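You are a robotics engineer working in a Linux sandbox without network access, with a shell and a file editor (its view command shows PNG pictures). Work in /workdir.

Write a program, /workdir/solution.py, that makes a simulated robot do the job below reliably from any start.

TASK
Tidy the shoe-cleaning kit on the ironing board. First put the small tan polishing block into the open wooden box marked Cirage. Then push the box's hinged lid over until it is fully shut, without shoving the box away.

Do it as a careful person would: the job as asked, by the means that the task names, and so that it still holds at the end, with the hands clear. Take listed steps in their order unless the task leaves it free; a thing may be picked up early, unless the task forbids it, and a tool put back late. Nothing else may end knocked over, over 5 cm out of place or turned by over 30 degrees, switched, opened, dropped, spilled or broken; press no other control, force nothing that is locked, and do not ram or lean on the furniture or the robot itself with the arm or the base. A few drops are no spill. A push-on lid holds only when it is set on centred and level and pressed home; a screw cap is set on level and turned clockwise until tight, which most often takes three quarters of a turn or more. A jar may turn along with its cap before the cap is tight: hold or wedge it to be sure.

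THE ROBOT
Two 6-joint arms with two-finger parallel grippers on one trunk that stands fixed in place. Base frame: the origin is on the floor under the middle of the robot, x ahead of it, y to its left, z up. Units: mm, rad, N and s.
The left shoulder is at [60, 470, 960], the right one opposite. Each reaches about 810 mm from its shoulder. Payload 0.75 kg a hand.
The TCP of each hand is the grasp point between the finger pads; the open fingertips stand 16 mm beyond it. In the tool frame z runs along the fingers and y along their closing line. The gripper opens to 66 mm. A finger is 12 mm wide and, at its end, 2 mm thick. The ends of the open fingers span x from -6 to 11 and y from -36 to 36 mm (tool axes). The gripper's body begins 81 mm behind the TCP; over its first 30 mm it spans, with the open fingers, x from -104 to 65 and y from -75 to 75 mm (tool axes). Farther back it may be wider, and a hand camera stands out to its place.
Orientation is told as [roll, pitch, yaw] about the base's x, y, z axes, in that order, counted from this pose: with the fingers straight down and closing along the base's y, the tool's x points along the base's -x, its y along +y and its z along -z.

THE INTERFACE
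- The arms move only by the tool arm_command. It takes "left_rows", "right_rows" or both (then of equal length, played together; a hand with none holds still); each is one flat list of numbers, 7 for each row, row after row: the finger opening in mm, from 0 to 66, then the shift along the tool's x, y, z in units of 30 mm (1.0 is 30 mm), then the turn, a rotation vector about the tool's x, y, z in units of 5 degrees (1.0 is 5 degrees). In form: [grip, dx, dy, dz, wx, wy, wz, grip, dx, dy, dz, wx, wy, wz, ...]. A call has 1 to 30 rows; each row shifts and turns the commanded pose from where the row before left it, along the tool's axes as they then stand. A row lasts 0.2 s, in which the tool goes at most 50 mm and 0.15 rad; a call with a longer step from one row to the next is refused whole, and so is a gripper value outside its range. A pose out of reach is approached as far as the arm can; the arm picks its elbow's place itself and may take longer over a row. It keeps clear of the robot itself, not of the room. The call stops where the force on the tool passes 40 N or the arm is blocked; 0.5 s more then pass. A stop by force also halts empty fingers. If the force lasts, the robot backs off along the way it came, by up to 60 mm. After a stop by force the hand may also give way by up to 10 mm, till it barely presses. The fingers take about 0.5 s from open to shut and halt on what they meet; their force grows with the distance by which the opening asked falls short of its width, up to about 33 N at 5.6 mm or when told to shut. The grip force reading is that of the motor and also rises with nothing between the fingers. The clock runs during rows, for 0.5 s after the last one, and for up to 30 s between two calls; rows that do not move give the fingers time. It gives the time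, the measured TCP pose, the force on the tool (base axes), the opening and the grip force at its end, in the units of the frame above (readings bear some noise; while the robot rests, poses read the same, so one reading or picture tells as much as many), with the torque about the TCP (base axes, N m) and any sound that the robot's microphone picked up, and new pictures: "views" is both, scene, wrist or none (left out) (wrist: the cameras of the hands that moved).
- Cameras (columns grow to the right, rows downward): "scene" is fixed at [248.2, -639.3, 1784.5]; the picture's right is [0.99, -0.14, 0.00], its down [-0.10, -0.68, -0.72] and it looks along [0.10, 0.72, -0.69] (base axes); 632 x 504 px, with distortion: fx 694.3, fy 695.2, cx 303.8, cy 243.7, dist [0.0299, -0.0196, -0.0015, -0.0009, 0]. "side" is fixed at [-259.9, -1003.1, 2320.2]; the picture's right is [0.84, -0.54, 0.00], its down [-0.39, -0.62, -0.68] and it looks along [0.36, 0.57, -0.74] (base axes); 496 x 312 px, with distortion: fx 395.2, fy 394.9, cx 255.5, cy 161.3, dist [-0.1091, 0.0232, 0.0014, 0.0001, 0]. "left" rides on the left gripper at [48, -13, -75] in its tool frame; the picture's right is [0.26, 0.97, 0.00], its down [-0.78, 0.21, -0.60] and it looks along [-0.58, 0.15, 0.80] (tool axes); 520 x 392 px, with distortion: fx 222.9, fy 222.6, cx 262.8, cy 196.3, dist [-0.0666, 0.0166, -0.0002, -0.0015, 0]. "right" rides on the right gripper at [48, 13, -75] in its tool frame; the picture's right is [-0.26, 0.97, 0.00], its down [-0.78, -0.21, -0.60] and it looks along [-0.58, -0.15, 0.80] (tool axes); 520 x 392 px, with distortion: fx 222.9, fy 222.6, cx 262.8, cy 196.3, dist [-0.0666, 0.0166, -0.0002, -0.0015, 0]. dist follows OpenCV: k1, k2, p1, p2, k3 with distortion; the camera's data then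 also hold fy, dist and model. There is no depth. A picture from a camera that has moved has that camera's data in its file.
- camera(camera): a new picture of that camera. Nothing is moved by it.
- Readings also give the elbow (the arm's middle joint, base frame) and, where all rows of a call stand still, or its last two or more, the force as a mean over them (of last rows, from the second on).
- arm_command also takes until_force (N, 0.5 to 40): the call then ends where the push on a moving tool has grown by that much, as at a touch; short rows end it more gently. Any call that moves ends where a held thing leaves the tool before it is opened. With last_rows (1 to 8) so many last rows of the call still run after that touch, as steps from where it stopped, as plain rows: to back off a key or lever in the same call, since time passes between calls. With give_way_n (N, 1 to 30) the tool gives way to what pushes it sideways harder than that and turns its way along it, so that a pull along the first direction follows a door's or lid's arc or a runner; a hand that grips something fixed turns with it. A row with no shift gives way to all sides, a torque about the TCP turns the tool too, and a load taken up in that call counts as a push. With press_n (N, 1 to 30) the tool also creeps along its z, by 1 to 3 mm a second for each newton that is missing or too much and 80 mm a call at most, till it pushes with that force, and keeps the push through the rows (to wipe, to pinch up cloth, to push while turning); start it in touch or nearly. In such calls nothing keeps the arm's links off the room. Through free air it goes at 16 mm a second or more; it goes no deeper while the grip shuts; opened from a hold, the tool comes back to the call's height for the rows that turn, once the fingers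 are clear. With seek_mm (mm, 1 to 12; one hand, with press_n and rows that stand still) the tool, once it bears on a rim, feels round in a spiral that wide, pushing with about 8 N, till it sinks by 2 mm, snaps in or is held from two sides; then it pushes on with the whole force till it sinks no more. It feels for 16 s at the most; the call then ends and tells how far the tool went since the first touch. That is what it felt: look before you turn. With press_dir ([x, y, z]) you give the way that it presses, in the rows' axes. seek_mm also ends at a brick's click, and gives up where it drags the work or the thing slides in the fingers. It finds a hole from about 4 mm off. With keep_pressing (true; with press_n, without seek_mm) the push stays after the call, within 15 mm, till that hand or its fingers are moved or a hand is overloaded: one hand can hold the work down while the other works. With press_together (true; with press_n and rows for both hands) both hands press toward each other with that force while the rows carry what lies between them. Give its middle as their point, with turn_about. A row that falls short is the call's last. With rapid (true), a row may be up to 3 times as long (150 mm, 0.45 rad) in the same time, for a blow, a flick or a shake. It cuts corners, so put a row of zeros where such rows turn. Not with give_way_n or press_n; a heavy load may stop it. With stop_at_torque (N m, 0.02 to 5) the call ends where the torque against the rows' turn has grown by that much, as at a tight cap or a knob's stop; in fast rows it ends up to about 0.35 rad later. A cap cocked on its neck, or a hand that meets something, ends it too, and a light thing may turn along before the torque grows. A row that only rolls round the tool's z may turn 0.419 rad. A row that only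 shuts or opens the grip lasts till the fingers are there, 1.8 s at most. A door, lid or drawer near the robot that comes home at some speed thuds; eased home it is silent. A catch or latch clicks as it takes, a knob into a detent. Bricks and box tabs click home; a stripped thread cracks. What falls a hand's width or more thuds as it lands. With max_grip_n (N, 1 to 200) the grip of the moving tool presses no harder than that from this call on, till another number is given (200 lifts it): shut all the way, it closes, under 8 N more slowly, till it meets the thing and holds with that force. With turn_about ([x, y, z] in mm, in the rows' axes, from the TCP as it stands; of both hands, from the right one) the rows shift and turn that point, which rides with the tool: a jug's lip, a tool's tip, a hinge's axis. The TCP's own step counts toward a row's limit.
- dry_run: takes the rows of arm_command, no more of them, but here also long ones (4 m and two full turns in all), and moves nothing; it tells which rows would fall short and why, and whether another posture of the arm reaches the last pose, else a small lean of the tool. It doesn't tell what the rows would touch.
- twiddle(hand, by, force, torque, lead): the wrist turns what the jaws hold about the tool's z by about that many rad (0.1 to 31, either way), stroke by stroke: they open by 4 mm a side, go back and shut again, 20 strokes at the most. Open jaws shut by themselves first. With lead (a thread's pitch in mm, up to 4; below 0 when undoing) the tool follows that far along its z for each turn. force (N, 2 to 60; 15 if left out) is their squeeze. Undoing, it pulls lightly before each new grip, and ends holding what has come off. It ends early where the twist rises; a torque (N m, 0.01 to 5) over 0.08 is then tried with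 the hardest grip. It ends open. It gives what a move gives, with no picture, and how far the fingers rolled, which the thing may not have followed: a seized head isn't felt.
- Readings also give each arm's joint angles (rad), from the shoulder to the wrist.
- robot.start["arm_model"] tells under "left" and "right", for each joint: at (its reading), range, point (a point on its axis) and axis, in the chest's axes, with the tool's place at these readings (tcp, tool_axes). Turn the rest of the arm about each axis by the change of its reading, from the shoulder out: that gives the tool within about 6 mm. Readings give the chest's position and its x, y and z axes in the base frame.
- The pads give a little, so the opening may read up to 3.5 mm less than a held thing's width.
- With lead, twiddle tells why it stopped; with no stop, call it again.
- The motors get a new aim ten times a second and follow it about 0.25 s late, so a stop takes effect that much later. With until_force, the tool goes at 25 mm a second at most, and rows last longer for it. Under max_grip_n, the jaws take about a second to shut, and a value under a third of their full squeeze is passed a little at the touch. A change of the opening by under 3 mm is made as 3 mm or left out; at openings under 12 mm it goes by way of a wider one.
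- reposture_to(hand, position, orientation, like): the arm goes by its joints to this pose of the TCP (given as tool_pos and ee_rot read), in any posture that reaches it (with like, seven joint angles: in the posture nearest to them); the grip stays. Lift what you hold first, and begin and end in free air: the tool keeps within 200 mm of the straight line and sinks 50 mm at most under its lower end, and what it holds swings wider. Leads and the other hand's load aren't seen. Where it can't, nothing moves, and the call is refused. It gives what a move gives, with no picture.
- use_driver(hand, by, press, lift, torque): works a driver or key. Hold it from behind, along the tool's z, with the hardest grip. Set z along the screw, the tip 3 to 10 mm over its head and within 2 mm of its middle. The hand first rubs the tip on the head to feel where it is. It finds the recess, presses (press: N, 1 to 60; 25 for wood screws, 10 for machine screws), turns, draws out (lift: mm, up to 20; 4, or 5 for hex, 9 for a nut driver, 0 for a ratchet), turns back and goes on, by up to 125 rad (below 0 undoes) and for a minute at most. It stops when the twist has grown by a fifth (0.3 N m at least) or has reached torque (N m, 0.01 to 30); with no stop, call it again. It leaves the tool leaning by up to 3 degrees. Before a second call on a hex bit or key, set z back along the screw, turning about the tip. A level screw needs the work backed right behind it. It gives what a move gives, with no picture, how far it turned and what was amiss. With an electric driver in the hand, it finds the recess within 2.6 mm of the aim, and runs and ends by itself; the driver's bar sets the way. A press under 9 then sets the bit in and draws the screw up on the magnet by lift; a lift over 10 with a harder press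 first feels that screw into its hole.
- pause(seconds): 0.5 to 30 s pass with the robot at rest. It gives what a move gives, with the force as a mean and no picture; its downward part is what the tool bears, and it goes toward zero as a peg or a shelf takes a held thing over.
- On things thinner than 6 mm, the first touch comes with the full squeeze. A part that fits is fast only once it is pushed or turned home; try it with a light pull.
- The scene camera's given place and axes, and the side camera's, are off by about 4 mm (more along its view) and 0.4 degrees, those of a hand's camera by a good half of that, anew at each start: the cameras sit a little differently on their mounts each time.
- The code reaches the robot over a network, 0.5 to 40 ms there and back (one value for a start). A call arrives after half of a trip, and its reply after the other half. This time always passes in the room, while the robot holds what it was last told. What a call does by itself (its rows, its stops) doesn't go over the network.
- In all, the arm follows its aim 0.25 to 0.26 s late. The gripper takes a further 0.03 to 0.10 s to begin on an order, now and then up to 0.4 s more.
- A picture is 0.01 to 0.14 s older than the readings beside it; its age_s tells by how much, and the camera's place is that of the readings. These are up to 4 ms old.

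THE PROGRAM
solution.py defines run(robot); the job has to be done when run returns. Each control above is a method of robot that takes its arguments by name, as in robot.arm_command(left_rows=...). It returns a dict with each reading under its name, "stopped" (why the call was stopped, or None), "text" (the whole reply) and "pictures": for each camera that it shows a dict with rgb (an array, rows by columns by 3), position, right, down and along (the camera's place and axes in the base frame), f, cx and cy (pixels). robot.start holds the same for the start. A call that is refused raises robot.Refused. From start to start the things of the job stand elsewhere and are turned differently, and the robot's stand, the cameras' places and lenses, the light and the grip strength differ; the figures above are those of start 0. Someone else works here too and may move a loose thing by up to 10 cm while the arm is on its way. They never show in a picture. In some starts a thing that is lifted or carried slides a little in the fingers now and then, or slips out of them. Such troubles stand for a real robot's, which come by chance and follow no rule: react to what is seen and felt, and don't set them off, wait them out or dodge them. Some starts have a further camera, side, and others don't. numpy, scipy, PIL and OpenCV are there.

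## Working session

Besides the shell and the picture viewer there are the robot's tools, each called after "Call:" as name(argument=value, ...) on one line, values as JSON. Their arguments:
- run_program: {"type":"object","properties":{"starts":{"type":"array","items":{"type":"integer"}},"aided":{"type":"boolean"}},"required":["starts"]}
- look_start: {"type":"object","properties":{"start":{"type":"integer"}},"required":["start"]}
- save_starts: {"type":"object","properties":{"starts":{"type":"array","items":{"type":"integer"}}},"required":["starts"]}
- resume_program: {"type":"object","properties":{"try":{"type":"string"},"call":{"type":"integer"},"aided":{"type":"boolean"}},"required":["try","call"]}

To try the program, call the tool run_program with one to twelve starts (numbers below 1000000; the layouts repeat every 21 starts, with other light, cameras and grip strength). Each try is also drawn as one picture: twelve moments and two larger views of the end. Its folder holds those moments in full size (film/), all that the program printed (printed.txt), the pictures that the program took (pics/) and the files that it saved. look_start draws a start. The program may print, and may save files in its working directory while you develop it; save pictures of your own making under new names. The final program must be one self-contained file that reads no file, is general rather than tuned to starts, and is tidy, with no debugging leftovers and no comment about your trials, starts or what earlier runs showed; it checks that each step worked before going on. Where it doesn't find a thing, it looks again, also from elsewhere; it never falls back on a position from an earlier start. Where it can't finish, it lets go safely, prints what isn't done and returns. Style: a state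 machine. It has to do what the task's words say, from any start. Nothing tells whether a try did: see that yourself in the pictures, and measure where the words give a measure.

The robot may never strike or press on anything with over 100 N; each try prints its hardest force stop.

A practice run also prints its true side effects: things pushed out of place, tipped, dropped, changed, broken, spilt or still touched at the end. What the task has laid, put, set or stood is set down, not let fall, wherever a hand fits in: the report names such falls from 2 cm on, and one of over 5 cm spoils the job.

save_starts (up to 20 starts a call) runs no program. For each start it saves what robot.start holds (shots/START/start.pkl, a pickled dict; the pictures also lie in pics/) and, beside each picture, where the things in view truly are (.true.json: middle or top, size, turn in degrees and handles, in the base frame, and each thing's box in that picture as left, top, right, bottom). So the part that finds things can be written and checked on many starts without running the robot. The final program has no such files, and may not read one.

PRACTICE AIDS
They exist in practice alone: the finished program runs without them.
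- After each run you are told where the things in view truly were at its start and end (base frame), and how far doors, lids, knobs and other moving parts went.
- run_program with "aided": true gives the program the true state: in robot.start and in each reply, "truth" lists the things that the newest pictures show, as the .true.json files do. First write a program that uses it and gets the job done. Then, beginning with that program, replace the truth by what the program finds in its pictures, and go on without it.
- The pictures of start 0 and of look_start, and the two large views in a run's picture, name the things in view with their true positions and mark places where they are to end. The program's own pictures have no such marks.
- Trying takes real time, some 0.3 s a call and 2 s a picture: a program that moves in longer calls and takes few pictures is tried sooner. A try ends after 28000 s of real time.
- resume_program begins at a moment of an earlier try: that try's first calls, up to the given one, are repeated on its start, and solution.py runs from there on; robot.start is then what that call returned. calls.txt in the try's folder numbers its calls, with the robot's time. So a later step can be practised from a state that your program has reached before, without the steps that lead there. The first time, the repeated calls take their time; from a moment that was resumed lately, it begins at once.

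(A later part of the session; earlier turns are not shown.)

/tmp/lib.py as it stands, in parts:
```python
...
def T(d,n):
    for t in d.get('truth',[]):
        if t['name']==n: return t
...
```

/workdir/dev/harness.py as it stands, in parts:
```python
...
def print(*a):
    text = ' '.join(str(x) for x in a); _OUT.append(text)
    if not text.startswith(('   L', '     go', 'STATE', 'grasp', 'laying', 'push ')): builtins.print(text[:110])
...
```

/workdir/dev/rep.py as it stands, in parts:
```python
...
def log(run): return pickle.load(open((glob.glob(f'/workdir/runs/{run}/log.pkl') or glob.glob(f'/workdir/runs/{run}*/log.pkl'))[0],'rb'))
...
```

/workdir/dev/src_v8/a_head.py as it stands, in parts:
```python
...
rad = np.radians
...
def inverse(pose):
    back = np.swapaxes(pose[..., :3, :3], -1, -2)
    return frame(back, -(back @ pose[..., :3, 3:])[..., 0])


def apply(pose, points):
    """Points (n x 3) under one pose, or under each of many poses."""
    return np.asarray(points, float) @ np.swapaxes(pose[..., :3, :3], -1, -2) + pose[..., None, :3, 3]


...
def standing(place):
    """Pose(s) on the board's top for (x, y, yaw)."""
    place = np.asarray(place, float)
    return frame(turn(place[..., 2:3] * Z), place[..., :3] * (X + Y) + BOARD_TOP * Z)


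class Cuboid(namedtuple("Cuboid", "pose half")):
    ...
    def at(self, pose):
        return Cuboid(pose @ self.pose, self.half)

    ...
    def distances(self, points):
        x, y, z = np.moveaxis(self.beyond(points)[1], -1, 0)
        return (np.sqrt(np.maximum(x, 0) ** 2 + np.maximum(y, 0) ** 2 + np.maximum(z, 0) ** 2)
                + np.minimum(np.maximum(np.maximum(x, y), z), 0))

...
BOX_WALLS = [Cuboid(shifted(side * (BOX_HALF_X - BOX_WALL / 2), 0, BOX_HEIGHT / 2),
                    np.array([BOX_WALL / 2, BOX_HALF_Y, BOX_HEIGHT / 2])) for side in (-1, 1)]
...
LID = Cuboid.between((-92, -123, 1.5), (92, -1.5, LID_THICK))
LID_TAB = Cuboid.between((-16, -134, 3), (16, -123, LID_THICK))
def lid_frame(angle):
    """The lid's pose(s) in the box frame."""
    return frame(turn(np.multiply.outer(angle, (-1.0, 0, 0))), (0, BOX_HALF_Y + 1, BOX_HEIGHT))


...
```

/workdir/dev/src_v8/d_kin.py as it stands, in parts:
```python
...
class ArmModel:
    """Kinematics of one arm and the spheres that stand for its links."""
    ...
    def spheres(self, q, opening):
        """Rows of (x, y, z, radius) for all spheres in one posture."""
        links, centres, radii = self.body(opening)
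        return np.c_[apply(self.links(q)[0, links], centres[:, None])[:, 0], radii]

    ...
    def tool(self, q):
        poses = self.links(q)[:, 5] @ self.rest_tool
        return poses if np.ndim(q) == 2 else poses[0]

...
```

Call:
run_program(starts=[650,692,713,714,734,735], aided=true)

```text
start 650: the program ran to its end; ended at 253 s after 128 calls; force stops 0; side effects: none; picture: runs/026_start650/film.png
truly, at the start (base frame, mm): felt polishing block middle [307.0, 27.0, 895.0], turned 108.0 degrees; shoe polish box middle [475.0, -17.0, 929.0], turned 117.0 degrees; shoe polish box lid middle [407.0, -52.0, 1039.0], turned to 100.3 degrees (shut 0.0, open 105.0); napkin middle [448.0, -560.0, 881.0], its own corners [[340.0, -466.0, 880.0], [340.0, -471.0, 881.0], [346.0, -470.0, 882.0], [350.0, -467.0, 883.0]], 26% lying open; lids drawer middle [588.0, -390.0, 1316.0], slid to 0.0 (shut 0.0, open 133.0); radish drawer middle [588.0, -570.0, 1316.0], slid to 0.0 (shut 0.0, open 133.0); creased napkin middle [452.0, -295.0, 880.0], its own corners [[333.0, -168.0, 880.0], [322.0, -394.0, 883.0], [553.0, -408.0, 880.0], [565.0, -185.0, 881.0]], 100% lying open; ironing board middle [447.0, -399.0, 439.0], turned -90.0 degrees; back kitchen light switch middle [700.0, 460.0, 1193.0], turned to 22.0 degrees (shut -22.0, open 22.0); pegs drawer middle [588.0, -210.0, 1316.0], slid to 0.0 (shut 0.0, open 133.0); bay drawer middle [588.0, -390.0, 1466.0], slid to 0.0 (shut 0.0, open 133.0); leek drawer middle [588.0, -750.0, 1316.0], slid to 0.0 (shut 0.0, open 133.0); thyme drawer middle [588.0, -570.0, 1466.0], slid to 0.0 (shut 0.0, open 133.0)
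truly, at the end (base frame, mm): felt polishing block middle [506.0, -58.0, 901.0], turned -155.0 degrees; shoe polish box middle [475.0, -17.0, 929.0], turned 117.0 degrees; shoe polish box lid middle [476.0, -17.0, 983.0], turned to -0.0 degrees (shut 0.0, open 105.0); napkin middle [448.0, -560.0, 881.0], its own corners [[340.0, -466.0, 880.0], [340.0, -471.0, 881.0], [346.0, -470.0, 882.0], [350.0, -467.0, 883.0]], 26% lying open; string drawer middle [588.0, -30.0, 1316.0], slid to 0.0 (shut 0.0, open 133.0); corks drawer middle [588.0, 150.0, 1316.0], slid to 0.0 (shut 0.0, open 133.0); lids drawer middle [588.0, -390.0, 1316.0], slid to 0.0 (shut 0.0, open 133.0); radish drawer middle [588.0, -570.0, 1316.0], slid to 0.0 (shut 0.0, open 133.0); creased napkin middle [452.0, -295.0, 880.0], its own corners [[333.0, -168.0, 880.0], [322.0, -394.0, 883.0], [553.0, -408.0, 880.0], [565.0, -185.0, 881.0]], 100% lying open; ironing board middle [447.0, -399.0, 439.0], turned -90.0 degrees; pegs drawer middle [588.0, -210.0, 1316.0], slid to 0.0 (shut 0.0, open 133.0); bay drawer middle [588.0, -390.0, 1466.0], slid to 0.0 (shut 0.0, open 133.0); leek drawer middle [588.0, -750.0, 1316.0], slid to 0.0 (shut 0.0, open 133.0); thyme drawer middle [588.0, -570.0, 1466.0], slid to 0.0 (shut 0.0, open 133.0); soap drawer middle [588.0, -30.0, 1466.0], slid to 0.0 (shut 0.0, open 133.0); nuts drawer middle [588.0, 150.0, 1466.0], slid to 0.0 (shut 0.0, open 133.0)
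truly, parts that move: shoe polish box lid turns from 0 (shut) to 105 (open) degrees: 100.3 at the start, -0 to 100.6 on the way, -0 at the end; lids drawer slides from 0 (shut) to 133 (open) mm: 0 at the start, 0 to 0 on the way, 0 at the end; radish drawer slides from 0 (shut) to 133 (open) mm: 0 at the start, 0 to 0 on the way, 0 at the end; back kitchen light switch turns from -22 (shut) to 22 (open) degrees: 22 at the start, 22 to 22 on the way, 22 at the end; pegs drawer slides from 0 (shut) to 133 (open) mm: 0 at the start, 0 to 0 on the way, 0 at the end; bay drawer slides from 0 (shut) to 133 (open) mm: 0 at the start, 0 to 0 on the way, 0 at the end; leek drawer slides from 0 (shut) to 133 (open) mm: 0 at the start, 0 to 0 on the way, 0 at the end; thyme drawer slides from 0 (shut) to 133 (open) mm: 0 at the start, 0 to 0 on the way, 0 at the end
reach_block: the block is not where it was
   !! call 121 heard thud
The block is in the box and the lid is shut.
cpu 162 s, sim 252 s, looks 43

start 692: the program ran to its end; ended at 197 s after 106 calls; force stops 0; side effects: none; picture: runs/026_start692/film.png
truly, at the start (base frame, mm): felt polishing block middle [307.0, 27.0, 895.0], turned 108.0 degrees; shoe polish box middle [475.0, -17.0, 929.0], turned 117.0 degrees; shoe polish box lid middle [407.0, -52.0, 1039.0], turned to 100.3 degrees (shut 0.0, open 105.0); napkin middle [448.0, -560.0, 881.0], its own corners [[340.0, -466.0, 880.0], [340.0, -471.0, 881.0], [346.0, -470.0, 882.0], [350.0, -467.0, 883.0]], 26% lying open; lids drawer middle [588.0, -390.0, 1316.0], slid to 0.0 (shut 0.0, open 133.0); radish drawer middle [588.0, -570.0, 1316.0], slid to 0.0 (shut 0.0, open 133.0); creased napkin middle [452.0, -295.0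, 880.0], its own corners [[333.0, -168.0, 880.0], [322.0, -394.0, 883.0], [553.0, -408.0, 880.0], [565.0, -185.0, 881.0]], 100% lying open; ironing board middle [447.0, -399.0, 439.0], turned -90.0 degrees; pegs drawer middle [588.0, -210.0, 1316.0], slid to 0.0 (shut 0.0, open 133.0); bay drawer middle [588.0, -390.0, 1466.0], slid to 0.0 (shut 0.0, open 133.0)
truly, at the end (base frame, mm): felt polishing block middle [497.0, -62.0, 901.0], turned 42.0 degrees; shoe polish box middle [477.0, -20.0, 929.0], turned 119.0 degrees; shoe polish box lid middle [477.0, -20.0, 983.0], turned to -0.0 degrees (shut 0.0, open 105.0); napkin middle [448.0, -560.0, 881.0], its own corners [[340.0, -466.0, 880.0], [340.0, -471.0, 881.0], [346.0, -470.0, 882.0], [350.0, -467.0, 883.0]], 26% lying open; lids drawer middle [588.0, -390.0, 1316.0], slid to 0.0 (shut 0.0, open 133.0); string drawer middle [588.0, -30.0, 1316.0], slid to 0.0 (shut 0.0, open 133.0); radish drawer middle [588.0, -570.0, 1316.0], slid to 0.0 (shut 0.0, open 133.0); corks drawer middle [588.0, 150.0, 1316.0], slid to 0.0 (shut 0.0, open 133.0); creased napkin middle [452.0, -295.0, 880.0], its own corners [[333.0, -168.0, 880.0], [322.0, -394.0, 883.0], [553.0, -408.0, 880.0], [565.0, -185.0, 881.0]], 100% lying open; ironing board middle [447.0, -399.0, 439.0], turned -90.0 degrees; pegs drawer middle [588.0, -210.0, 1316.0], slid to 0.0 (shut 0.0, open 133.0); bay drawer middle [588.0, -390.0, 1466.0], slid to 0.0 (shut 0.0, open 133.0); soap drawer middle [588.0, -30.0, 1466.0], slid to 0.0 (shut 0.0, open 133.0)
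truly, parts that move: shoe polish box lid turns from 0 (shut) to 105 (open) degrees: 100.3 at the start, -0 to 105 on the way, -0 at the end; lids drawer slides from 0 (shut) to 133 (open) mm: 0 at the start, 0 to 0 on the way, 0 at the end; radish drawer slides from 0 (shut) to 133 (open) mm: 0 at the start, 0 to 0 on the way, 0 at the end; pegs drawer slides from 0 (shut) to 133 (open) mm: 0 at the start, 0 to 0 on the way, 0 at the end; bay drawer slides from 0 (shut) to 133 (open) mm: 0 at the start, 0 to 0 on the way, 0 at the end; corks drawer slides from 0 (shut) to 133 (open) mm: 0 at the start, 0 to 0 on the way, 0 at the end; string drawer slides from 0 (shut) to 133 (open) mm: 0 at the start, 0 to 0 on the way, 0 at the end; leek drawer slides from 0 (shut) to 133 (open) mm: 0 at the start, 0 to 0 on the way, 0 at the end
   !! call 99 heard thud
The block is in the box and the lid is shut.
cpu 123 s, sim 197 s, looks 35

start 713: the program ran to its end; ended at 234 s after 106 calls; force stops 1, the hardest at 40 N; side effects: none; picture: runs/026_start713/film.png
truly, at the start (base frame, mm): felt polishing block middle [307.0, 27.0, 895.0], turned 108.0 degrees; shoe polish box middle [475.0, -17.0, 929.0], turned 117.0 degrees; shoe polish box lid middle [407.0, -52.0, 1039.0], turned to 100.3 degrees (shut 0.0, open 105.0); napkin middle [448.0, -560.0, 881.0], its own corners [[340.0, -466.0, 880.0], [340.0, -471.0, 881.0], [346.0, -470.0, 882.0], [350.0, -467.0, 883.0]], 26% lying open; lids drawer middle [588.0, -390.0, 1316.0], slid to 0.0 (shut 0.0, open 133.0); radish drawer middle [588.0, -570.0, 1316.0], slid to 0.0 (shut 0.0, open 133.0); creased napkin middle [452.0, -295.0, 880.0], its own corners [[333.0, -168.0, 880.0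], [322.0, -394.0, 883.0], [553.0, -408.0, 880.0], [565.0, -185.0, 881.0]], 100% lying open; ironing board middle [447.0, -399.0, 439.0], turned -90.0 degrees; pegs drawer middle [588.0, -210.0, 1316.0], slid to 0.0 (shut 0.0, open 133.0); bay drawer middle [588.0, -390.0, 1466.0], slid to 0.0 (shut 0.0, open 133.0); leek drawer middle [588.0, -750.0, 1316.0], slid to 0.0 (shut 0.0, open 133.0); thyme drawer middle [588.0, -570.0, 1466.0], slid to 0.0 (shut 0.0, open 133.0)
truly, at the end (base frame, mm): felt polishing block middle [507.0, -52.0, 901.0], turned -150.0 degrees; shoe polish box middle [475.0, -17.0, 929.0], turned 117.0 degrees; shoe polish box lid middle [476.0, -17.0, 983.0], turned to -0.0 degrees (shut 0.0, open 105.0); napkin middle [448.0, -560.0, 881.0], its own corners [[340.0, -466.0, 880.0], [340.0, -471.0, 881.0], [346.0, -470.0, 882.0], [350.0, -467.0, 883.0]], 26% lying open; lids drawer middle [588.0, -390.0, 1316.0], slid to 0.0 (shut 0.0, open 133.0); string drawer middle [588.0, -30.0, 1316.0], slid to 0.0 (shut 0.0, open 133.0); corks drawer middle [588.0, 150.0, 1316.0], slid to 0.0 (shut 0.0, open 133.0); radish drawer middle [588.0, -570.0, 1316.0], slid to 0.0 (shut 0.0, open 133.0); creased napkin middle [452.0, -295.0, 880.0], its own corners [[333.0, -168.0, 880.0], [322.0, -394.0, 883.0], [553.0, -408.0, 880.0], [565.0, -185.0, 881.0]], 100% lying open; ironing board middle [447.0, -399.0, 439.0], turned -90.0 degrees; pegs drawer middle [588.0, -210.0, 1316.0], slid to 0.0 (shut 0.0, open 133.0); bay drawer middle [588.0, -390.0, 1466.0], slid to 0.0 (shut 0.0, open 133.0); leek drawer middle [588.0, -750.0, 1316.0], slid to 0.0 (shut 0.0, open 133.0); thyme drawer middle [588.0, -570.0, 1466.0], slid to 0.0 (shut 0.0, open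 133.0); soap drawer middle [588.0, -30.0, 1466.0], slid to 0.0 (shut 0.0, open 133.0); nuts drawer middle [588.0, 150.0, 1466.0], slid to 0.0 (shut 0.0, open 133.0)
truly, parts that move: shoe polish box lid turns from 0 (shut) to 105 (open) degrees: 100.3 at the start, -0 to 100.6 on the way, -0 at the end; lids drawer slides from 0 (shut) to 133 (open) mm: 0 at the start, 0 to 0 on the way, 0 at the end; radish drawer slides from 0 (shut) to 133 (open) mm: 0 at the start, 0 to 0 on the way, 0 at the end; pegs drawer slides from 0 (shut) to 133 (open) mm: 0 at the start, 0 to 0 on the way, 0 at the end; bay drawer slides from 0 (shut) to 133 (open) mm: 0 at the start, 0 to 0 on the way, 0 at the end; leek drawer slides from 0 (shut) to 133 (open) mm: 0 at the start, 0 to 0 on the way, 0 at the end; thyme drawer slides from 0 (shut) to 133 (open) mm: 0 at the start, 0 to 0 on the way, 0 at the end; corks drawer slides from 0 (shut) to 133 (open) mm: 0 at the start, 0 to 0 on the way, 0 at the end
lower_block: the arm stopped: stopped in row 8 (left hand): the force on the tool passed its limit at 40 N (th
   !! call 99 heard thud
The block is in the box and the lid is shut.
cpu 161 s, sim 233 s, looks 35

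start 714: the program ran to its end; ended at 136 s after 94 calls; force stops 0; side effects: none; picture: runs/026_start714/film.png
truly, at the start (base frame, mm): felt polishing block middle [331.0, -55.0, 895.0], turned -67.0 degrees; shoe polish box middle [501.0, -27.0, 929.0], turned 41.0 degrees; shoe polish box lid middle [451.0, 31.0, 1039.0], turned to 100.3 degrees (shut 0.0, open 105.0); napkin middle [448.0, -560.0, 881.0], its own corners [[340.0, -466.0, 880.0], [340.0, -471.0, 881.0], [346.0, -470.0, 882.0], [350.0, -467.0, 883.0]], 26% lying open; lids drawer middle [588.0, -390.0, 1316.0], slid to 0.0 (shut 0.0, open 133.0); radish drawer middle [588.0, -570.0, 1316.0], slid to 0.0 (shut 0.0, open 133.0); creased napkin middle [452.0, -295.0, 880.0], its own corners [[333.0, -168.0, 880.0], [322.0, -394.0, 883.0], [553.0, -408.0, 880.0], [565.0, -185.0, 881.0]], 100% lying open; ironing board middle [447.0, -399.0, 439.0], turned -90.0 degrees; back kitchen light switch middle [700.0, 460.0, 1193.0], turned to 22.0 degrees (shut -22.0, open 22.0); pegs drawer middle [588.0, -210.0, 1316.0], slid to 0.0 (shut 0.0, open 133.0); bay drawer middle [588.0, -390.0, 1466.0], slid to 0.0 (shut 0.0, open 133.0); thyme drawer middle [588.0, -570.0, 1466.0], slid to 0.0 (shut 0.0, open 133.0)
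truly, at the end (base frame, mm): felt polishing block middle [537.0, 2.0, 901.0], turned 109.0 degrees; shoe polish box middle [501.0, -27.0, 929.0], turned 41.0 degrees; shoe polish box lid middle [501.0, -28.0, 983.0], turned to -0.0 degrees (shut 0.0, open 105.0); string drawer middle [588.0, -30.0, 1316.0], slid to 0.0 (shut 0.0, open 133.0); creased napkin middle [452.0, -295.0, 880.0], its own corners [[333.0, -168.0, 880.0], [322.0, -394.0, 883.0], [553.0, -408.0, 880.0], [565.0, -185.0, 881.0]], 100% lying open; pegs drawer middle [588.0, -210.0, 1316.0], slid to 0.0 (shut 0.0, open 133.0); corks drawer middle [588.0, 150.0, 1316.0], slid to 0.0 (shut 0.0, open 133.0); back kitchen light switch middle [700.0, 460.0, 1193.0], turned to 22.0 degrees (shut -22.0, open 22.0); soap drawer middle [588.0, -30.0, 1466.0], slid to 0.0 (shut 0.0, open 133.0)
truly, parts that move: shoe polish box lid turns from 0 (shut) to 105 (open) degrees: 100.3 at the start, -0 to 100.5 on the way, -0 at the end; lids drawer slides from 0 (shut) to 133 (open) mm: 0 at the start, 0 to 0 on the way, 0 at the end; radish drawer slides from 0 (shut) to 133 (open) mm: 0 at the start, 0 to 0 on the way, 0 at the end; back kitchen light switch turns from -22 (shut) to 22 (open) degrees: 22 at the start, 22 to 22 on the way, 22 at the end; pegs drawer slides from 0 (shut) to 133 (open) mm: 0 at the start, 0 to 0 on the way, 0 at the end; bay drawer slides from 0 (shut) to 133 (open) mm: 0 at the start, 0 to 0 on the way, 0 at the end; thyme drawer slides from 0 (shut) to 133 (open) mm: 0 at the start, 0 to 0 on the way, 0 at the end; string drawer slides from 0 (shut) to 133 (open) mm: 0 at the start, 0 to 0 on the way, 0 at the end
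   !! call 87 heard thud
The block is in the box and the lid is shut.
cpu 73 s, sim 135 s, looks 32

start 734: the program ran to its end; ended at 263 s after 120 calls; force stops 0; side effects: none; picture: runs/026_start734/film.png
truly, at the start (base frame, mm): felt polishing block middle [307.0, 27.0, 895.0], turned 108.0 degrees; shoe polish box middle [475.0, -17.0, 929.0], turned 117.0 degrees; shoe polish box lid middle [407.0, -52.0, 1039.0], turned to 100.3 degrees (shut 0.0, open 105.0); napkin middle [448.0, -560.0, 881.0], its own corners [[340.0, -466.0, 880.0], [340.0, -471.0, 881.0], [346.0, -470.0, 882.0], [350.0, -467.0, 883.0]], 26% lying open; lids drawer middle [588.0, -390.0, 1316.0], slid to 0.0 (shut 0.0, open 133.0); radish drawer middle [588.0, -570.0, 1316.0], slid to 0.0 (shut 0.0, open 133.0); creased napkin middle [452.0, -295.0, 880.0], its own corners [[333.0, -168.0, 880.0], [322.0, -394.0, 883.0], [553.0, -408.0, 880.0], [565.0, -185.0, 881.0]], 100% lying open; ironing board middle [447.0, -399.0, 439.0], turned -90.0 degrees; back kitchen light switch middle [700.0, 460.0, 1193.0], turned to 22.0 degrees (shut -22.0, open 22.0); pegs drawer middle [588.0, -210.0, 1316.0], slid to 0.0 (shut 0.0, open 133.0); bay drawer middle [588.0, -390.0, 1466.0], slid to 0.0 (shut 0.0, open 133.0); leek drawer middle [588.0, -750.0, 1316.0], slid to 0.0 (shut 0.0, open 133.0); thyme drawer middle [588.0, -570.0, 1466.0], slid to 0.0 (shut 0.0, open 133.0)
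truly, at the end (base frame, mm): felt polishing block middle [507.0, -56.0, 901.0], turned -145.0 degrees; shoe polish box middle [475.0, -17.0, 929.0], turned 117.0 degrees; shoe polish box lid middle [476.0, -17.0, 983.0], turned to -0.0 degrees (shut 0.0, open 105.0); napkin middle [448.0, -560.0, 881.0], its own corners [[340.0, -466.0, 880.0], [340.0, -471.0, 881.0], [346.0, -470.0, 882.0], [350.0, -467.0, 883.0]], 26% lying open; corks drawer middle [588.0, 150.0, 1316.0], slid to 0.0 (shut 0.0, open 133.0); string drawer middle [588.0, -30.0, 1316.0], slid to 0.0 (shut 0.0, open 133.0); lids drawer middle [588.0, -390.0, 1316.0], slid to 0.0 (shut 0.0, open 133.0); radish drawer middle [588.0, -570.0, 1316.0], slid to 0.0 (shut 0.0, open 133.0); creased napkin middle [452.0, -295.0, 880.0], its own corners [[333.0, -168.0, 880.0], [322.0, -394.0, 883.0], [553.0, -408.0, 880.0], [565.0, -185.0, 881.0]], 100% lying open; ironing board middle [447.0, -399.0, 439.0], turned -90.0 degrees; pegs drawer middle [588.0, -210.0, 1316.0], slid to 0.0 (shut 0.0, open 133.0); bay drawer middle [588.0, -390.0, 1466.0], slid to 0.0 (shut 0.0, open 133.0); leek drawer middle [588.0, -750.0, 1316.0], slid to 0.0 (shut 0.0, open 133.0); thyme drawer middle [588.0, -570.0, 1466.0], slid to 0.0 (shut 0.0, open 133.0); nuts drawer middle [588.0, 150.0, 1466.0], slid to 0.0 (shut 0.0, open 133.0); soap drawer middle [588.0, -30.0, 1466.0], slid to 0.0 (shut 0.0, open 133.0)
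truly, parts that move: shoe polish box lid turns from 0 (shut) to 105 (open) degrees: 100.3 at the start, -0 to 100.6 on the way, -0 at the end; lids drawer slides from 0 (shut) to 133 (open) mm: 0 at the start, 0 to 0 on the way, 0 at the end; radish drawer slides from 0 (shut) to 133 (open) mm: 0 at the start, 0 to 0 on the way, 0 at the end; back kitchen light switch turns from -22 (shut) to 22 (open) degrees: 22 at the start, 22 to 22 on the way, 22 at the end; pegs drawer slides from 0 (shut) to 133 (open) mm: 0 at the start, 0 to 0 on the way, 0 at the end; bay drawer slides from 0 (shut) to 133 (open) mm: 0 at the start, 0 to 0 on the way, 0 at the end; leek drawer slides from 0 (shut) to 133 (open) mm: 0 at the start, 0 to 0 on the way, 0 at the end; thyme drawer slides from 0 (shut) to 133 (open) mm: 0 at the start, 0 to 0 on the way, 0 at the end
reach_block: the block is not where it was
   !! call 113 heard thud
The block is in the box and the lid is shut.
cpu 175 s, sim 262 s, looks 40

start 735: the program ran to its end; ended at 151 s after 94 calls; force stops 0; side effects: none; picture: runs/026_start735/film.png
truly, at the start (base frame, mm): felt polishing block middle [331.0, -55.0, 895.0], turned -67.0 degrees; shoe polish box middle [501.0, -27.0, 929.0], turned 41.0 degrees; shoe polish box lid middle [451.0, 31.0, 1039.0], turned to 100.3 degrees (shut 0.0, open 105.0); napkin middle [448.0, -560.0, 881.0], its own corners [[340.0, -466.0, 880.0], [340.0, -471.0, 881.0], [346.0, -470.0, 882.0], [350.0, -467.0, 883.0]], 26% lying open; lids drawer middle [588.0, -390.0, 1316.0], slid to 0.0 (shut 0.0, open 133.0); radish drawer middle [588.0, -570.0, 1316.0], slid to 0.0 (shut 0.0, open 133.0); creased napkin middle [452.0, -295.0,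 880.0], its own corners [[333.0, -168.0, 880.0], [322.0, -394.0, 883.0], [553.0, -408.0, 880.0], [565.0, -185.0, 881.0]], 100% lying open; ironing board middle [447.0, -399.0, 439.0], turned -90.0 degrees; pegs drawer middle [588.0, -210.0, 1316.0], slid to 0.0 (shut 0.0, open 133.0); bay drawer middle [588.0, -390.0, 1466.0], slid to 0.0 (shut 0.0, open 133.0); thyme drawer middle [588.0, -570.0, 1466.0], slid to 0.0 (shut 0.0, open 133.0); spice jar middle [594.0, -390.0, 1466.0], turned -90.0 degrees
truly, at the end (base frame, mm): felt polishing block middle [539.0, -1.0, 901.0], turned 113.0 degrees; shoe polish box middle [503.0, -25.0, 929.0], turned 41.0 degrees; shoe polish box lid middle [504.0, -26.0, 983.0], turned to -0.0 degrees (shut 0.0, open 105.0); string drawer middle [588.0, -30.0, 1316.0], slid to 0.0 (shut 0.0, open 133.0); creased napkin middle [452.0, -295.0, 880.0], its own corners [[333.0, -168.0, 880.0], [322.0, -394.0, 883.0], [553.0, -408.0, 880.0], [565.0, -185.0, 881.0]], 100% lying open; pegs drawer middle [588.0, -210.0, 1316.0], slid to 0.0 (shut 0.0, open 133.0); corks drawer middle [588.0, 150.0, 1316.0], slid to 0.0 (shut 0.0, open 133.0); soap drawer middle [588.0, -30.0, 1466.0], slid to 0.0 (shut 0.0, open 133.0); little cake mould middle [594.0, -210.0, 1447.0], turned -90.0 degrees
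truly, parts that move: shoe polish box lid turns from 0 (shut) to 105 (open) degrees: 100.3 at the start, -0 to 105 on the way, -0 at the end; lids drawer slides from 0 (shut) to 133 (open) mm: 0 at the start, 0 to 0 on the way, 0 at the end; radish drawer slides from 0 (shut) to 133 (open) mm: 0 at the start, 0 to 0 on the way, 0 at the end; pegs drawer slides from 0 (shut) to 133 (open) mm: 0 at the start, 0 to 0 on the way, 0 at the end; bay drawer slides from 0 (shut) to 133 (open) mm: 0 at the start, 0 to 0 on the way, 0 at the end; thyme drawer slides from 0 (shut) to 133 (open) mm: 0 at the start, 0 to 0 on the way, 0 at the end; string drawer slides from 0 (shut) to 133 (open) mm: 0 at the start, 0 to 0 on the way, 0 at the end; moulds drawer slides from 0 (shut) to 133 (open) mm: 0 at the start, 0 to 0 on the way, 0 at the end
   !! call 87 heard thud
The block is in the box and the lid is shut.
cpu 86 s, sim 150 s, looks 32
```

```bash
cd /workdir/dev; cat brief.sh; for r in 026_start692 026_start735; do echo == $r; grep -v '^     go' /workdir/runs/$r/dev.txt | cut -c1-200 | sed -n '1,75p' | grep -n -E 'STATE|tl 10[1-9]|laying|grasp' | head -40; done
```

```text
# brief.sh RUN [from] [to] : condensed log
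cat /workdir/runs/$1*/dev.txt | grep -v '^     go [0-9]' | sed 's/box\[[^]]*\]//; s/eB \[[^]]*\]//; s/ lid \([0-9-]*\)/ l\1/; s/array//g; s/  */ /g; s/the commanded pose.*//' | cut -c1-150 | awk '/^STATE/{printf "[%s]",$2; next} {print}' | sed -n "${2:-1},${3:-999}p"
== 026_start692
1:STATE find_things
3:STATE decide
4:STATE plan_grasp
5:grasp left 25 tight 4
6:STATE survey
8:STATE decide
9:STATE plan_grasp
10:grasp left 26 tight 4
11:STATE reach_block
16:STATE take_block
19:STATE carry_block
29:laying 19 [-44.1   1.8   0.3  -0.2   0.5   1.2  31.8  -4.7  -0.2   0.1]
30:STATE lower_block
33:   L19 c59 t146 box[16:17/88:96] lid 102 eB [-1.5  5.4 -0.7] tl 101 eK [ 3.  -0.3  4.4] tilt 35/35 held [ 1.7  0.9 18.4] w 49.0 d 0.3 F 32
34:   L20 c64 t151 box[6:13/86:100] lid 105 eB [-2.4  5.9 -1.5] tl 105 eK [ 1.2 -0.2  2.1] tilt 31/31 held [ 1.7  0.9 18.4] w 49.2 d 2.2 F 23
35:STATE release_block
36:   L21 c68 t159 box[37:46/71:76] lid 105 eB [-3.1  4.3 -1.3] tl 105 d 2.1 F 31
37:   L22 c71 t161 box[65:137/66:70] lid 107 eB [ 1.5  6.6 -1. ] tl 105 d 5.7 F 25
38:STATE look_around
39:   L23 c75 t167 box[41:44/60:64] lid 104 eB [-4.1  5.  -1. ] tl 105 d 5.1 F 30
40:   L24 c78 t169 box[49:51/69:79] lid 105 eB [-3.4  4.2 -0.9] tl 105 d 2.7 F 25
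41:   L25 c81 t171 box[83:106/96:115] lid 105 eB [-3.2  3.9 -0.5] tl 105 d 4.9 F 20
42:STATE take_stock
43:   L26 c83 t171 box[83:106/98:118] lid 105 eB [-3.3  3.9 -0.5] tl 105 d 0.4 F 20
44:STATE decide
45:STATE plan_push
46:grasp left 4 [32.2 93.3 -0.8 -0.4 -0.6 -0.3 -0.4]
47:STATE push_lid
48:   L27 c86 t178 box[127:137/56:59] lid 106 eB [-1.2  3.5 -0.9] tl 105 d 2.7 F 7
49:   L28 c89 t180 box[117:123/72:77] lid 106 eB [-0.7  3.  -1.1] tl 105 d 1.8 F 6
50:   L29 c92 t183 box[157:166/111:127] lid 106 eB [-0.6  3.2 -0.4] tl 105 d 4.4 F 23
51:   L30 c95 t185 box[107:112/119:139] lid 106 eB [-0.7  4.  -0.5] tl 105 d 1.8 F 5
52:   L31 c98 t187 box[108:121/113:123] lid 106 eB [-0.6  3.5 -0.1] tl 105 d 1.9 F 8
54:STATE take_stock
56:STATE decide
57:STATE check_lid
60:STATE finish
== 026_start735
1:STATE find_things
3:STATE decide
4:STATE plan_grasp
5:grasp right 24 tight 3
6:STATE survey
9:STATE decide
10:STATE plan_grasp
11:grasp right 23 tight 3
12:STATE reach_block
16:STATE take_block
19:STATE carry_block
28:laying 17 [ 41.8   3.4  -0.4  -0.3  -0.4   1.  -33.3 -12.4  -0.2  -0.1]
29:STATE lower_block
33:   L19 c58 t111 box[3:5/64:75] lid 104 eB [1.  5.  0.1] tl 105 eK [-2.6  3.2  1.1] tilt 27/27 held [ 5.6  0.6 13. ] w 48.8 d 1.9 F 12
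34:STATE release_block
35:   L20 c62 t117 box[35:45/61:70] lid 104 eB [-2.2  3.8 -0.1] tl 105 d 3.8 F 31
36:   L21 c65 t119 box[68:72/47:56] lid 103 eB [-2.2  5.1 -0.2] tl 105 d 2.2 F 32
37:STATE look_around
38:   L22 c69 t123 box[62:66/53:72] lid 104 eB [-0.8  5.1 -0.3] tl 105 d 3.1 F 27
39:   L23 c72 t125 box[92:103/42:46] lid 104 eB [-0.1  6.7 -0.1] tl 105 d 2.5 F 17
40:STATE take_stock
41:   L24 c74 t125 box[95:105/41:45] lid 104 eB [-0.1  6.6 -0.1] tl 105 d 0.7 F 17
42:STATE decide
43:STATE plan_push
44:grasp right 4 [-37.7  93.5   0.5   0.3  -0.8  -0.3   0.4]
45:STATE push_lid
46:   L25 c77 t132 box[130:137/32:33] lid 105 eB [-0.1  6.2  0.5] tl 105 d 5.2 F 6
47:   L26 c80 t135 box[139:149/38:42] lid 106 eB [-0.1  5.5  0.2] tl 105 d 2.5 F 22
48:   L27 c83 t138 box[103:111/56:74] lid 105 eB [-0.7  4.6  0. ] tl 105 d 1.7 F 8
49:   L28 c86 t140 box[113:132/67:79] lid 105 eB [0.3 5.2 0.1] tl 105 d 0.7 F 6
51:STATE take_stock
53:STATE decide
54:STATE check_lid
57:STATE finish
```

```bash
cd /workdir/dev; cat src/d_kin.py; cat t_lidgap.py; bash brief.sh 026_start735 20 34;  bash brief.sh 026_start692 18 32
```

```text
# ---------------------------------------------------------------------------- the arm's model

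FINGER_TIP = 16.0       # how far the fingertips stand beyond the TCP
GRIP_OPEN, GRIP_RELEASE, GRIP_SHUT = 66.0, 62.0, 0.0
FINGER = [(1, 1, 13, 3)] + [(x * side + 1, y, z, radius) for side in (-1, 1) for x, y, z, radius in (
    (3.5, 1, 13.5, 2.5), (5, 3, 5, 4), (7, 6, -5, 5), (9, 9, -17, 7), (13, 13, -31, 10),
    (17, 18, -50, 11), (17, 8, -51, 9), (14, 17, -66, 10))]
FINGER_SPHERES = 2 * len(FINGER)
BLOCK_SPHERES = np.array([(x, y, z, 7) for x in np.linspace(-33, 33, 5) for y in (-18, 0, 18) for z in (-9, 9)
                          if abs(x) > 30 or y], float)


def hand_spheres(opening, camera_y):
    """Spheres (x, y, z, radius) that fill the gripper, in the tool frame; the fingers' come first."""
    spheres = [(x, side * (y + opening / 2), z, radius) for x, y, z, radius in FINGER for side in (-1, 1)]
    spheres += [(x, y, -83, 12) for x in (-11, 9) for y in np.linspace(-54, 54, 7)]
    spheres += [(x, y, z, 7) for x in (-15, -2, 11) for y in (-70, 70) for z in (-78, -92)]
    spheres += [(-2, y, -98, 13) for y in (-50, 50)]
    spheres += [(x, y, -92, 11) for x in (-26, 21) for y in (-30, -10, 10, 30)]
    spheres += [(-18, 0, -110, 23), (2, 0, -112, 21), (-52, 0, -121, 15)]
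    spheres += [(x, y, z, 17) for x, z in ((-99, -111), (-78, -120)) for y in (-9, 9)]
    spheres += [(54, camera_y, -80, 12), (38, camera_y, -82, 6)]
    return np.array(spheres, float)


class ArmModel:
    """Kinematics of one arm and the spheres that stand for its links."""

    def __init__(self, start, side):
        model = start["arm_model"][side]
        self.joints = [i for i, axis in enumerate(model["axis"]) if np.any(axis)]
        chest = frame(np.array(start["chest axes"]).T, start["chest position"])
        self.rest = np.array(model["at"])[self.joints]
        self.limits = np.array(model["range"])[self.joints] + (0.13, -0.13)
        self.points = apply(chest, np.array(model["point"])[self.joints])
        self.axes = unit(np.array(model["axis"])[self.joints] @ chest[:3, :3].T)
        self.rest_tool = chest @ frame(Rotation.from_matrix(np.array(model["tool_axes"]).T).as_matrix(), model["tcp"])
        self.crosses = np.array([np.cross(np.eye(3), axis) for axis in self.axes])
        self.shoulder, elbow, wrist = self.points[[1, 2, 4]]
        self.upper, self.fore = np.linalg.norm(elbow - self.shoulder), np.linalg.norm(wrist - elbow)
        self.hand_length = np.linalg.norm(self.rest_tool[:3, 3] - wrist)
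        self.camera = apply(inverse(self.rest_tool), [start["pictures"][side]["position"]])[0]
        self.link_spheres = self._link_spheres()

    def _link_spheres(self):
        """(link, centre at rest, radius) for the upper arm, the forearm and the wrist."""
        shoulder, elbow, wrist = self.points[[1, 2, 4]]
        back, along = unit(elbow - wrist), self.rest_tool[:3, 2]
        outward = unit(-back + along * (back @ along))
        spheres = [(1, shoulder + part * (elbow - shoulder), 45) for part in (0.3, 0.55, 0.8)]
        for side in (-1, 1):
            spheres += [(2, wrist + reach * back + side * wide * self.axes[2], radius) for reach, wide, radius in (
                (110, 8, 20), (140, 8, 17), (170, 8, 17), (200, 8, 17), (230, 16, 22), (265, 32, 26), (300, 32, 30))]
            spheres += [(3, wrist + reach * back + side * 19 * self.axes[4], 23) for reach in (3, 28, 53, 78)]
            spheres += [(4, wrist + reach * along + side * 20 * self.axes[4], 18) for reach in (28, 54)]
        spheres += [(4, wrist + 50 * along + 18 * outward, 24)]
        return spheres

    def body(self, opening, held=None):
        """(links, centres at rest, radii) of the spheres of the hand, the arm and the block, if held at this pose."""
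        def on_hand(spheres, pose):
            return [(5, centre, radius) for centre, radius in zip(apply(pose, spheres[:, :3]), spheres[:, 3])]

        spheres = on_hand(hand_spheres(opening, self.camera[1]), self.rest_tool) + self.link_spheres
        if held is not None:
            spheres += on_hand(BLOCK_SPHERES, self.rest_tool @ held)
        return tuple(map(np.array, zip(*spheres)))

    def spheres(self, q, opening):
        """Rows of (x, y, z, radius) for all spheres in one posture."""
        links, centres, radii = self.body(opening)
        return np.c_[apply(self.links(q)[0, links], centres[:, None])[:, 0], radii]

    def links(self, q):
        """How each link has moved from its rest pose: n x 6 x 4 x 4 for n postures."""
        change = (np.atleast_2d(q) - self.rest)[..., None, None]
        turns = np.eye(3) + np.sin(change) * self.crosses + (1 - np.cos(change)) * (self.crosses @ self.crosses)
        moves = frame(turns, self.points - (turns @ self.points[..., None])[..., 0])
        for joint in range(1, 6):
            moves[:, joint] = moves[:, joint - 1] @ moves[:, joint]
        return moves

    def tool(self, q):
        poses = self.links(q)[:, 5] @ self.rest_tool
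        return poses if np.ndim(q) == 2 else poses[0]

    def hinges(self, links):
        """Each joint's axis and a point on it."""
        turns = links[..., :3, :3]
        return (turns @ self.axes[..., None])[..., 0], (turns @ self.points[..., None])[..., 0] + links[..., :3, 3]

    def solve(self, poses):
        """Postures (elbow up, wrist bent as at rest) for tool poses, and how far each is out of range."""
        def angle_about(axis, start, end):
            dot = lambda a, b: np.sum(a * b, axis=-1)
            return np.arctan2(dot(axis, np.cross(start, end)), dot(start, end) - dot(axis, start) * dot(axis, end))

        def align(joint, at_rest, wanted):
            moved = self.links(q)[:, joint, :3, :3]
            q[:, joint] += angle_about(moved @ self.axes[joint], moved @ at_rest, wanted)

        q = np.tile(self.rest, (len(poses), 1))
        wrist = poses[:, :3, 3] - self.hand_length * poses[:, :3, 2] - self.shoulder
        span = np.linalg.norm(wrist, axis=1, keepdims=True)
        cosine = (span ** 2 + self.upper ** 2 - self.fore ** 2) / (2 * span * self.upper)
        line = wrist / span
        elbow = self.upper * (np.clip(cosine, -1, 1) * line
                              + np.sqrt(np.clip(1 - cosine ** 2, 0, 1)) * unit((0, 0, 1) - line * line[:, 2:]))
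        align(0, self.points[4] - self.shoulder, wrist)
        align(1, self.points[2] - self.shoulder, elbow)
        align(2, self.points[4] - self.points[2], wrist - elbow)
        align(3, self.rest_tool[:3, 2], poses[:, :3, 2])
        align(4, self.rest_tool[:3, 2], poses[:, :3, 2])
        align(5, self.rest_tool[:3, 0], poses[:, :3, 0])
        q[:, [3, 5]] = (q[:, [3, 5]] + np.pi) % (2 * np.pi) - np.pi
        low, high = self.bounds()
        return q, np.abs(q - np.clip(q, low, high)).sum(axis=1) + 10 * np.maximum(cosine[:, 0] - 1, 0)

    def bounds(self):
        """Joint ranges that keep the elbow and the wrist bent, away from their singular postures."""
        low, high = self.limits.T.copy()
        low[2] = max(low[2], 0.45)
        low[4] = 0.3
        low[3], high[3] = -2.2, 2.2
        return low, high
from rep import *
import os
rows=[]
for p in sorted(sum([glob.glob(f'/workdir/runs/{n}_*') for n in ('008','010','011','013','014','015','017')],[])):
    r=os.path.basename(p); G=log(r); M={s:ArmModel(G['start'],s) for s in('left','right')}; prev=100.3
    for i,L in enumerate(G['looks']):
        S=L['after']; sc=S['scene']; tl=L['truth'].get('shoe polish box lid',{}).get('now')
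        if not L['side'] or tl is None or tl<99 or sc['box'] is None or L['state'] in('push_lid','reach_lid') or r.endswith('511'): continue
        m=M[L['side']]; q=S['arms'][L['side']][0]+S['errors'][L['side']][0]; sp=m.spheres(q,S['arms'][L['side']][1]); tool=m.tool(q)
        lid=standing(sc['box'])@lid_frame(rad(tl))
        d=np.min([c.at(lid).distances(sp[None,:,:3])[0]-sp[:,3] for c in (LID,LID_TAB)],axis=0); k=d.argmin()
        rows.append((d[k],tl-prev,r[4:],i,L['state'],apply(inverse(tool),sp[k:k+1,:3])[0].round().astype(int).tolist(),(tool[:3,:3].T@lid[:3,2]).round(1).tolist(),tl)); prev=tl
rows.sort(key=lambda x:x[0])
for n,x in enumerate(rows):
    if x[0]<12.5 and x[5][0]>30 or x[1]>0.4: print('%.1f +%.1f'%x[:2],*x[2:])
[lower_block] L16 c49 t103 l100 tl 100 eK [1.1 1.8 2.2] tilt 36/36 held [ 5.6 0.6 13. ] w 48.8 d 4.5 F 29
 L17 c52 t106 l100 tl 100 eK [-0.6 2.2 2. ] tilt 35/35 held [ 5.6 0.6 13. ] w 48.8 d 0.7 F 24
 L18 c55 t108 l100 tl 100 eK [-3.2 4.8 1.7] tilt 33/33 held [ 5.6 0.6 13. ] w 48.8 d 1.2 F 12
 L19 c58 t111 l104 tl 105 eK [-2.6 3.2 1.1] tilt 27/27 held [ 5.6 0.6 13. ] w 48.8 d 1.9 F 12
[release_block] L20 c62 t117 l104 tl 105 d 3.8 F 31
 L21 c65 t119 l103 tl 105 d 2.2 F 32
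[look_around] L22 c69 t123 l104 tl 105 d 3.1 F 27
 L23 c72 t125 l104 tl 105 d 2.5 F 17
 go inside 1.00
[take_stock] L24 c74 t125 l104 tl 105 d 0.7 F 17
[decide][plan_push]grasp right 4 [-37.7 93.5 0.5 0.3 -0.8 -0.3 0.4]
[push_lid] L25 c77 t132 l105 tl 105 d 5.2 F 6
 L26 c80 t135 l106 tl 105 d 2.5 F 22
 L27 c83 t138 l105 tl 105 d 1.7 F 8
 L28 c86 t140 l105 tl 105 d 0.7 F 6
 L15 c47 t135 l102 tl 100 eK [-1.4 -0.6 -1.1] tilt 38/39 held [ 2.1 0.6 18.6] w 49.0 d 3.8 F 29
 L16 c50 t137 l101 tl 100 eK [-1.5 -0.6 -1.7] tilt 38/39 held [ 1.7 0.9 18.4] w 49.0 d 1.5 F 6
laying 19 [-44.1 1.8 0.3 -0.2 0.5 1.2 31.8 -4.7 -0.2 0.1]
[lower_block] L17 c53 t141 l101 tl 100 eK [-1.1 -0.7 -2.6] tilt 37/38 held [ 1.7 0.9 18.4] w 49.0 d 1.3 F 24
 L18 c56 t144 l101 tl 100 eK [-1. -0.7 -1.3] tilt 36/37 held [ 1.7 0.9 18.4] w 49.0 d 0.9 F 33
 L19 c59 t146 l102 tl 101 eK [ 3. -0.3 4.4] tilt 35/35 held [ 1.7 0.9 18.4] w 49.0 d 0.3 F 32
 L20 c64 t151 l105 tl 105 eK [ 1.2 -0.2 2.1] tilt 31/31 held [ 1.7 0.9 18.4] w 49.2 d 2.2 F 23
[release_block] L21 c68 t159 l105 tl 105 d 2.1 F 31
 L22 c71 t161 l107 tl 105 d 5.7 F 25
[look_around] L23 c75 t167 l104 tl 105 d 5.1 F 30
 L24 c78 t169 l105 tl 105 d 2.7 F 25
 L25 c81 t171 l105 tl 105 d 4.9 F 20
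 go inside 0.96
[take_stock] L26 c83 t171 l105 tl 105 d 0.4 F 20
[decide][plan_push]grasp left 4 [32.2 93.3 -0.8 -0.4 -0.6 -0.3 -0.4]
```

```bash
cd /workdir/dev; cat > t_lg2.py <<'EOF'
from rep import *
import os
for r,idx in (('026_start735',range(16,22)),('026_start692',range(17,23)),('026_start714',range(15,22)),('026_start650',range(24,32))):
    G=log(r); M={s:ArmModel(G['start'],s) for s in('left','right')}; print(r)
    for i in idx:
        L=G['looks'][i]; S=L['after']; sc=S['scene']; tl=L['truth'].get('shoe polish box lid',{}).get('now')
        m=M[L['side']]; q=S['arms'][L['side']][0]+S['errors'][L['side']][0]; sp=m.spheres(q,S['arms'][L['side']][1]); tool=m.tool(q)
        out=[]
        for ang in (rad(100.3),sc['lid']):
            lid=standing(sc['box'])@lid_frame(ang)
            d=np.min([c.at(lid).distances(sp[None,:,:3])[0]-sp[:,3] for c in (LID,LID_TAB)],axis=0); k=d.argmin()
            out.append('%.1f at tool %s lid %s'%(d[k],apply(inverse(tool),sp[k:k+1,:3])[0].round().astype(int).tolist(),apply(inverse(lid),sp[k:k+1,:3])[0].round().astype(int).tolist()))
        w=np.array([c.at(standing(sc['box'])).distances(sp[None,:,:3])[0]-sp[:,3] for c in BOX_WALLS]); 
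        print(' ',i,L['state'],tl,*out,'normal',(tool[:3,:3].T@lid[:3,2]).round(1).tolist(),'walls',w.min(axis=1).round(0).tolist(),L['truth']['shoe polish box']['centre'])
EOF
python t_lg2.py
```

```text
026_start735
  16 lower_block 100.4 21.4 at tool [54, 14, -80] lid [-4, -99, -32] 20.1 at tool [54, 14, -80] lid [-4, -99, -31] normal [1.0, -0.2, 0.1] walls [45.0, 42.0, 42.0, 41.0] [501.0, -27.0, 929.0]
  17 lower_block 100.4 16.6 at tool [54, 14, -80] lid [3, -72, -27] 16.0 at tool [54, 14, -80] lid [3, -72, -27] normal [1.0, -0.2, 0.1] walls [21.0, 25.0, 31.0, 29.0] [501.0, -27.0, 929.0]
  18 lower_block 100.4 13.2 at tool [54, 14, -80] lid [11, -47, -24] 13.2 at tool [54, 14, -80] lid [11, -47, -24] normal [1.0, -0.3, 0.2] walls [7.0, 21.0, 24.0, 23.0] [501.0, -27.0, 929.0]
  19 lower_block 105.0 18.4 at tool [54, 14, -80] lid [17, -28, -29] 20.2 at tool [54, 14, -80] lid [17, -26, -31] normal [0.9, -0.4, 0.3] walls [1.0, 21.0, 8.0, 20.0] [503.0, -25.0, 929.0]
  20 release_block 105.0 34.2 at tool [54, 14, -80] lid [10, -85, -45] 37.3 at tool [18, -49, -50] lid [-32, -16, -47] normal [0.9, -0.4, 0.2] walls [28.0, 21.0, 30.0, 31.0] [503.0, -25.0, 929.0]
  21 release_block 105.0 40.8 at tool [54, 14, -80] lid [-20, -137, -49] 47.4 at tool [54, 14, -80] lid [-20, -134, -57] normal [0.9, -0.4, 0.2] walls [61.0, 84.0, 54.0, 65.0] [503.0, -25.0, 929.0]
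026_start692
  17 lower_block 100.4 21.1 at tool [54, -13, -80] lid [9, -106, -32] 22.3 at tool [54, -13, -80] lid [9, -105, -33] normal [1.0, 0.3, 0.1] walls [50.0, 48.0, 47.0, 43.0] [475.0, -17.0, 929.0]
  18 lower_block 100.4 17.0 at tool [54, -13, -80] lid [0, -75, -27] 17.9 at tool [54, -13, -80] lid [0, -75, -28] normal [1.0, 0.2, 0.1] walls [24.0, 19.0, 32.0, 29.0] [475.0, -17.0, 929.0]
  19 lower_block 101.3 12.8 at tool [54, -13, -80] lid [-4, -46, -23] 13.9 at tool [54, -13, -80] lid [-4, -45, -24] normal [1.0, 0.2, 0.2] walls [18.0, 3.0, 26.0, 25.0] [475.0, -18.0, 929.0]
  20 lower_block 105.0 11.9 at tool [54, -13, -80] lid [-12, -32, -22] 14.4 at tool [54, -13, -80] lid [-12, -30, -25] normal [0.9, 0.4, 0.3] walls [18.0, 1.0, 17.0, 17.0] [477.0, -21.0, 929.0]
  21 release_block 105.0 23.7 at tool [54, -13, -80] lid [-5, -80, -34] 29.8 at tool [54, -13, -80] lid [-5, -77, -40] normal [0.9, 0.4, 0.2] walls [22.0, 20.0, 34.0, 25.0] [477.0, -20.0, 929.0]
  22 release_block 105.0 14.1 at tool [54, -13, -80] lid [23, -141, -21] 28.8 at tool [54, -13, -80] lid [23, -137, -37] normal [0.9, 0.3, 0.1] walls [89.0, 66.0, 70.0, 55.0] [477.0, -20.0, 929.0]
026_start714
  15 lower_block 100.4 26.7 at tool [54, 13, -80] lid [-5, -105, -37] 27.2 at tool [54, 13, -80] lid [-5, -105, -38] normal [0.9, -0.3, 0.2] walls [48.0, 47.0, 46.0, 44.0] [501.0, -27.0, 929.0]
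  16 lower_block 100.4 22.3 at tool [54, 13, -80] lid [3, -80, -33] 22.5 at tool [54, 13, -80] lid [3, -80, -33] normal [0.9, -0.3, 0.2] walls [27.0, 28.0, 35.0, 30.0] [501.0, -27.0, 929.0]
  17 lower_block 100.4 25.7 at tool [54, 13, -80] lid [15, -48, -36] 25.8 at tool [54, 13, -80] lid [15, -48, -36] normal [0.9, -0.3, 0.3] walls [9.0, 18.0, 15.0, 28.0] [501.0, -27.0, 929.0]
  18 lower_block 100.4 15.8 at tool [54, 13, -80] lid [20, -26, -26] 15.7 at tool [54, 13, -80] lid [20, -26, -26] normal [0.9, -0.4, 0.2] walls [4.0, 19.0, 10.0, 17.0] [501.0, -27.0, 929.0]
  19 release_block 100.5 17.3 at tool [54, 13, -80] lid [6, -84, -28] 17.7 at tool [54, 13, -80] lid [6, -84, -28] normal [0.9, -0.3, 0.2] walls [29.0, 23.0, 41.0, 24.0] [501.0, -27.0, 929.0]
  20 release_block 100.5 30.6 at tool [54, 13, -80] lid [-17, -131, -40] 31.4 at tool [54, 13, -80] lid [-17, -131, -41] normal [0.9, -0.3, 0.1] walls [58.0, 77.0, 53.0, 59.0] [501.0, -27.0, 929.0]
  21 look_around 100.5 67.4 at tool [54, 13, -80] lid [-49, -144, -75] 68.6 at tool [54, 13, -80] lid [-49, -143, -77] normal [0.9, -0.3, -0.0] walls [52.0, 121.0, 51.0, 102.0] [501.0, -27.0, 929.0]
026_start650
  24 carry_block 100.4 25.0 at tool [54, -13, -80] lid [36, -123, -35] 21.1 at tool [54, -13, -80] lid [36, -124, -32] normal [1.0, 0.1, 0.2] walls [77.0, 63.0, 56.0, 58.0] [475.0, -17.0, 929.0]
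  25 carry_block 100.4 25.6 at tool [54, -13, -80] lid [29, -124, -36] 21.5 at tool [54, -13, -80] lid [29, -126, -32] normal [1.0, 0.1, 0.1] walls [75.0, 63.0, 56.0, 59.0] [475.0, -17.0, 929.0]
  26 lower_block 100.4 19.7 at tool [54, -13, -80] lid [9, -90, -30] 19.2 at tool [54, -13, -80] lid [9, -90, -30] normal [1.0, 0.1, 0.1] walls [37.0, 34.0, 33.0, 43.0] [475.0, -17.0, 929.0]
  27 lower_block 100.4 10.3 at tool [54, -13, -80] lid [-1, -45, -21] 10.6 at tool [54, -13, -80] lid [-1, -45, -21] normal [1.0, 0.1, 0.1] walls [15.0, 8.0, 19.0, 33.0] [475.0, -17.0, 929.0]
  28 lower_block 100.4 5.0 at tool [54, -13, -80] lid [-4, -11, -15] 5.0 at tool [54, -13, -80] lid [-4, -11, -16] normal [1.0, 0.1, 0.1] walls [15.0, 5.0, 11.0, 3.0] [475.0, -17.0, 929.0]
  29 release_block 100.6 14.0 at tool [54, -13, -80] lid [4, -66, -25] 14.1 at tool [54, -13, -80] lid [4, -66, -25] normal [1.0, 0.1, 0.1] walls [17.0, 18.0, 22.0, 33.0] [475.0, -17.0, 929.0]
  30 release_block 100.6 24.7 at tool [54, -13, -80] lid [26, -124, -35] 23.0 at tool [54, -13, -80] lid [26, -124, -33] normal [1.0, 0.1, 0.1] walls [77.0, 60.0, 51.0, 59.0] [475.0, -17.0, 929.0]
  31 look_around 100.6 65.8 at tool [54, -13, -80] lid [62, -142, -74] 62.8 at tool [54, -13, -80] lid [62, -144, -70] normal [1.0, 0.2, 0.0] walls [119.0, 57.0, 48.0, 98.0] [475.0, -17.0, 929.0]
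```

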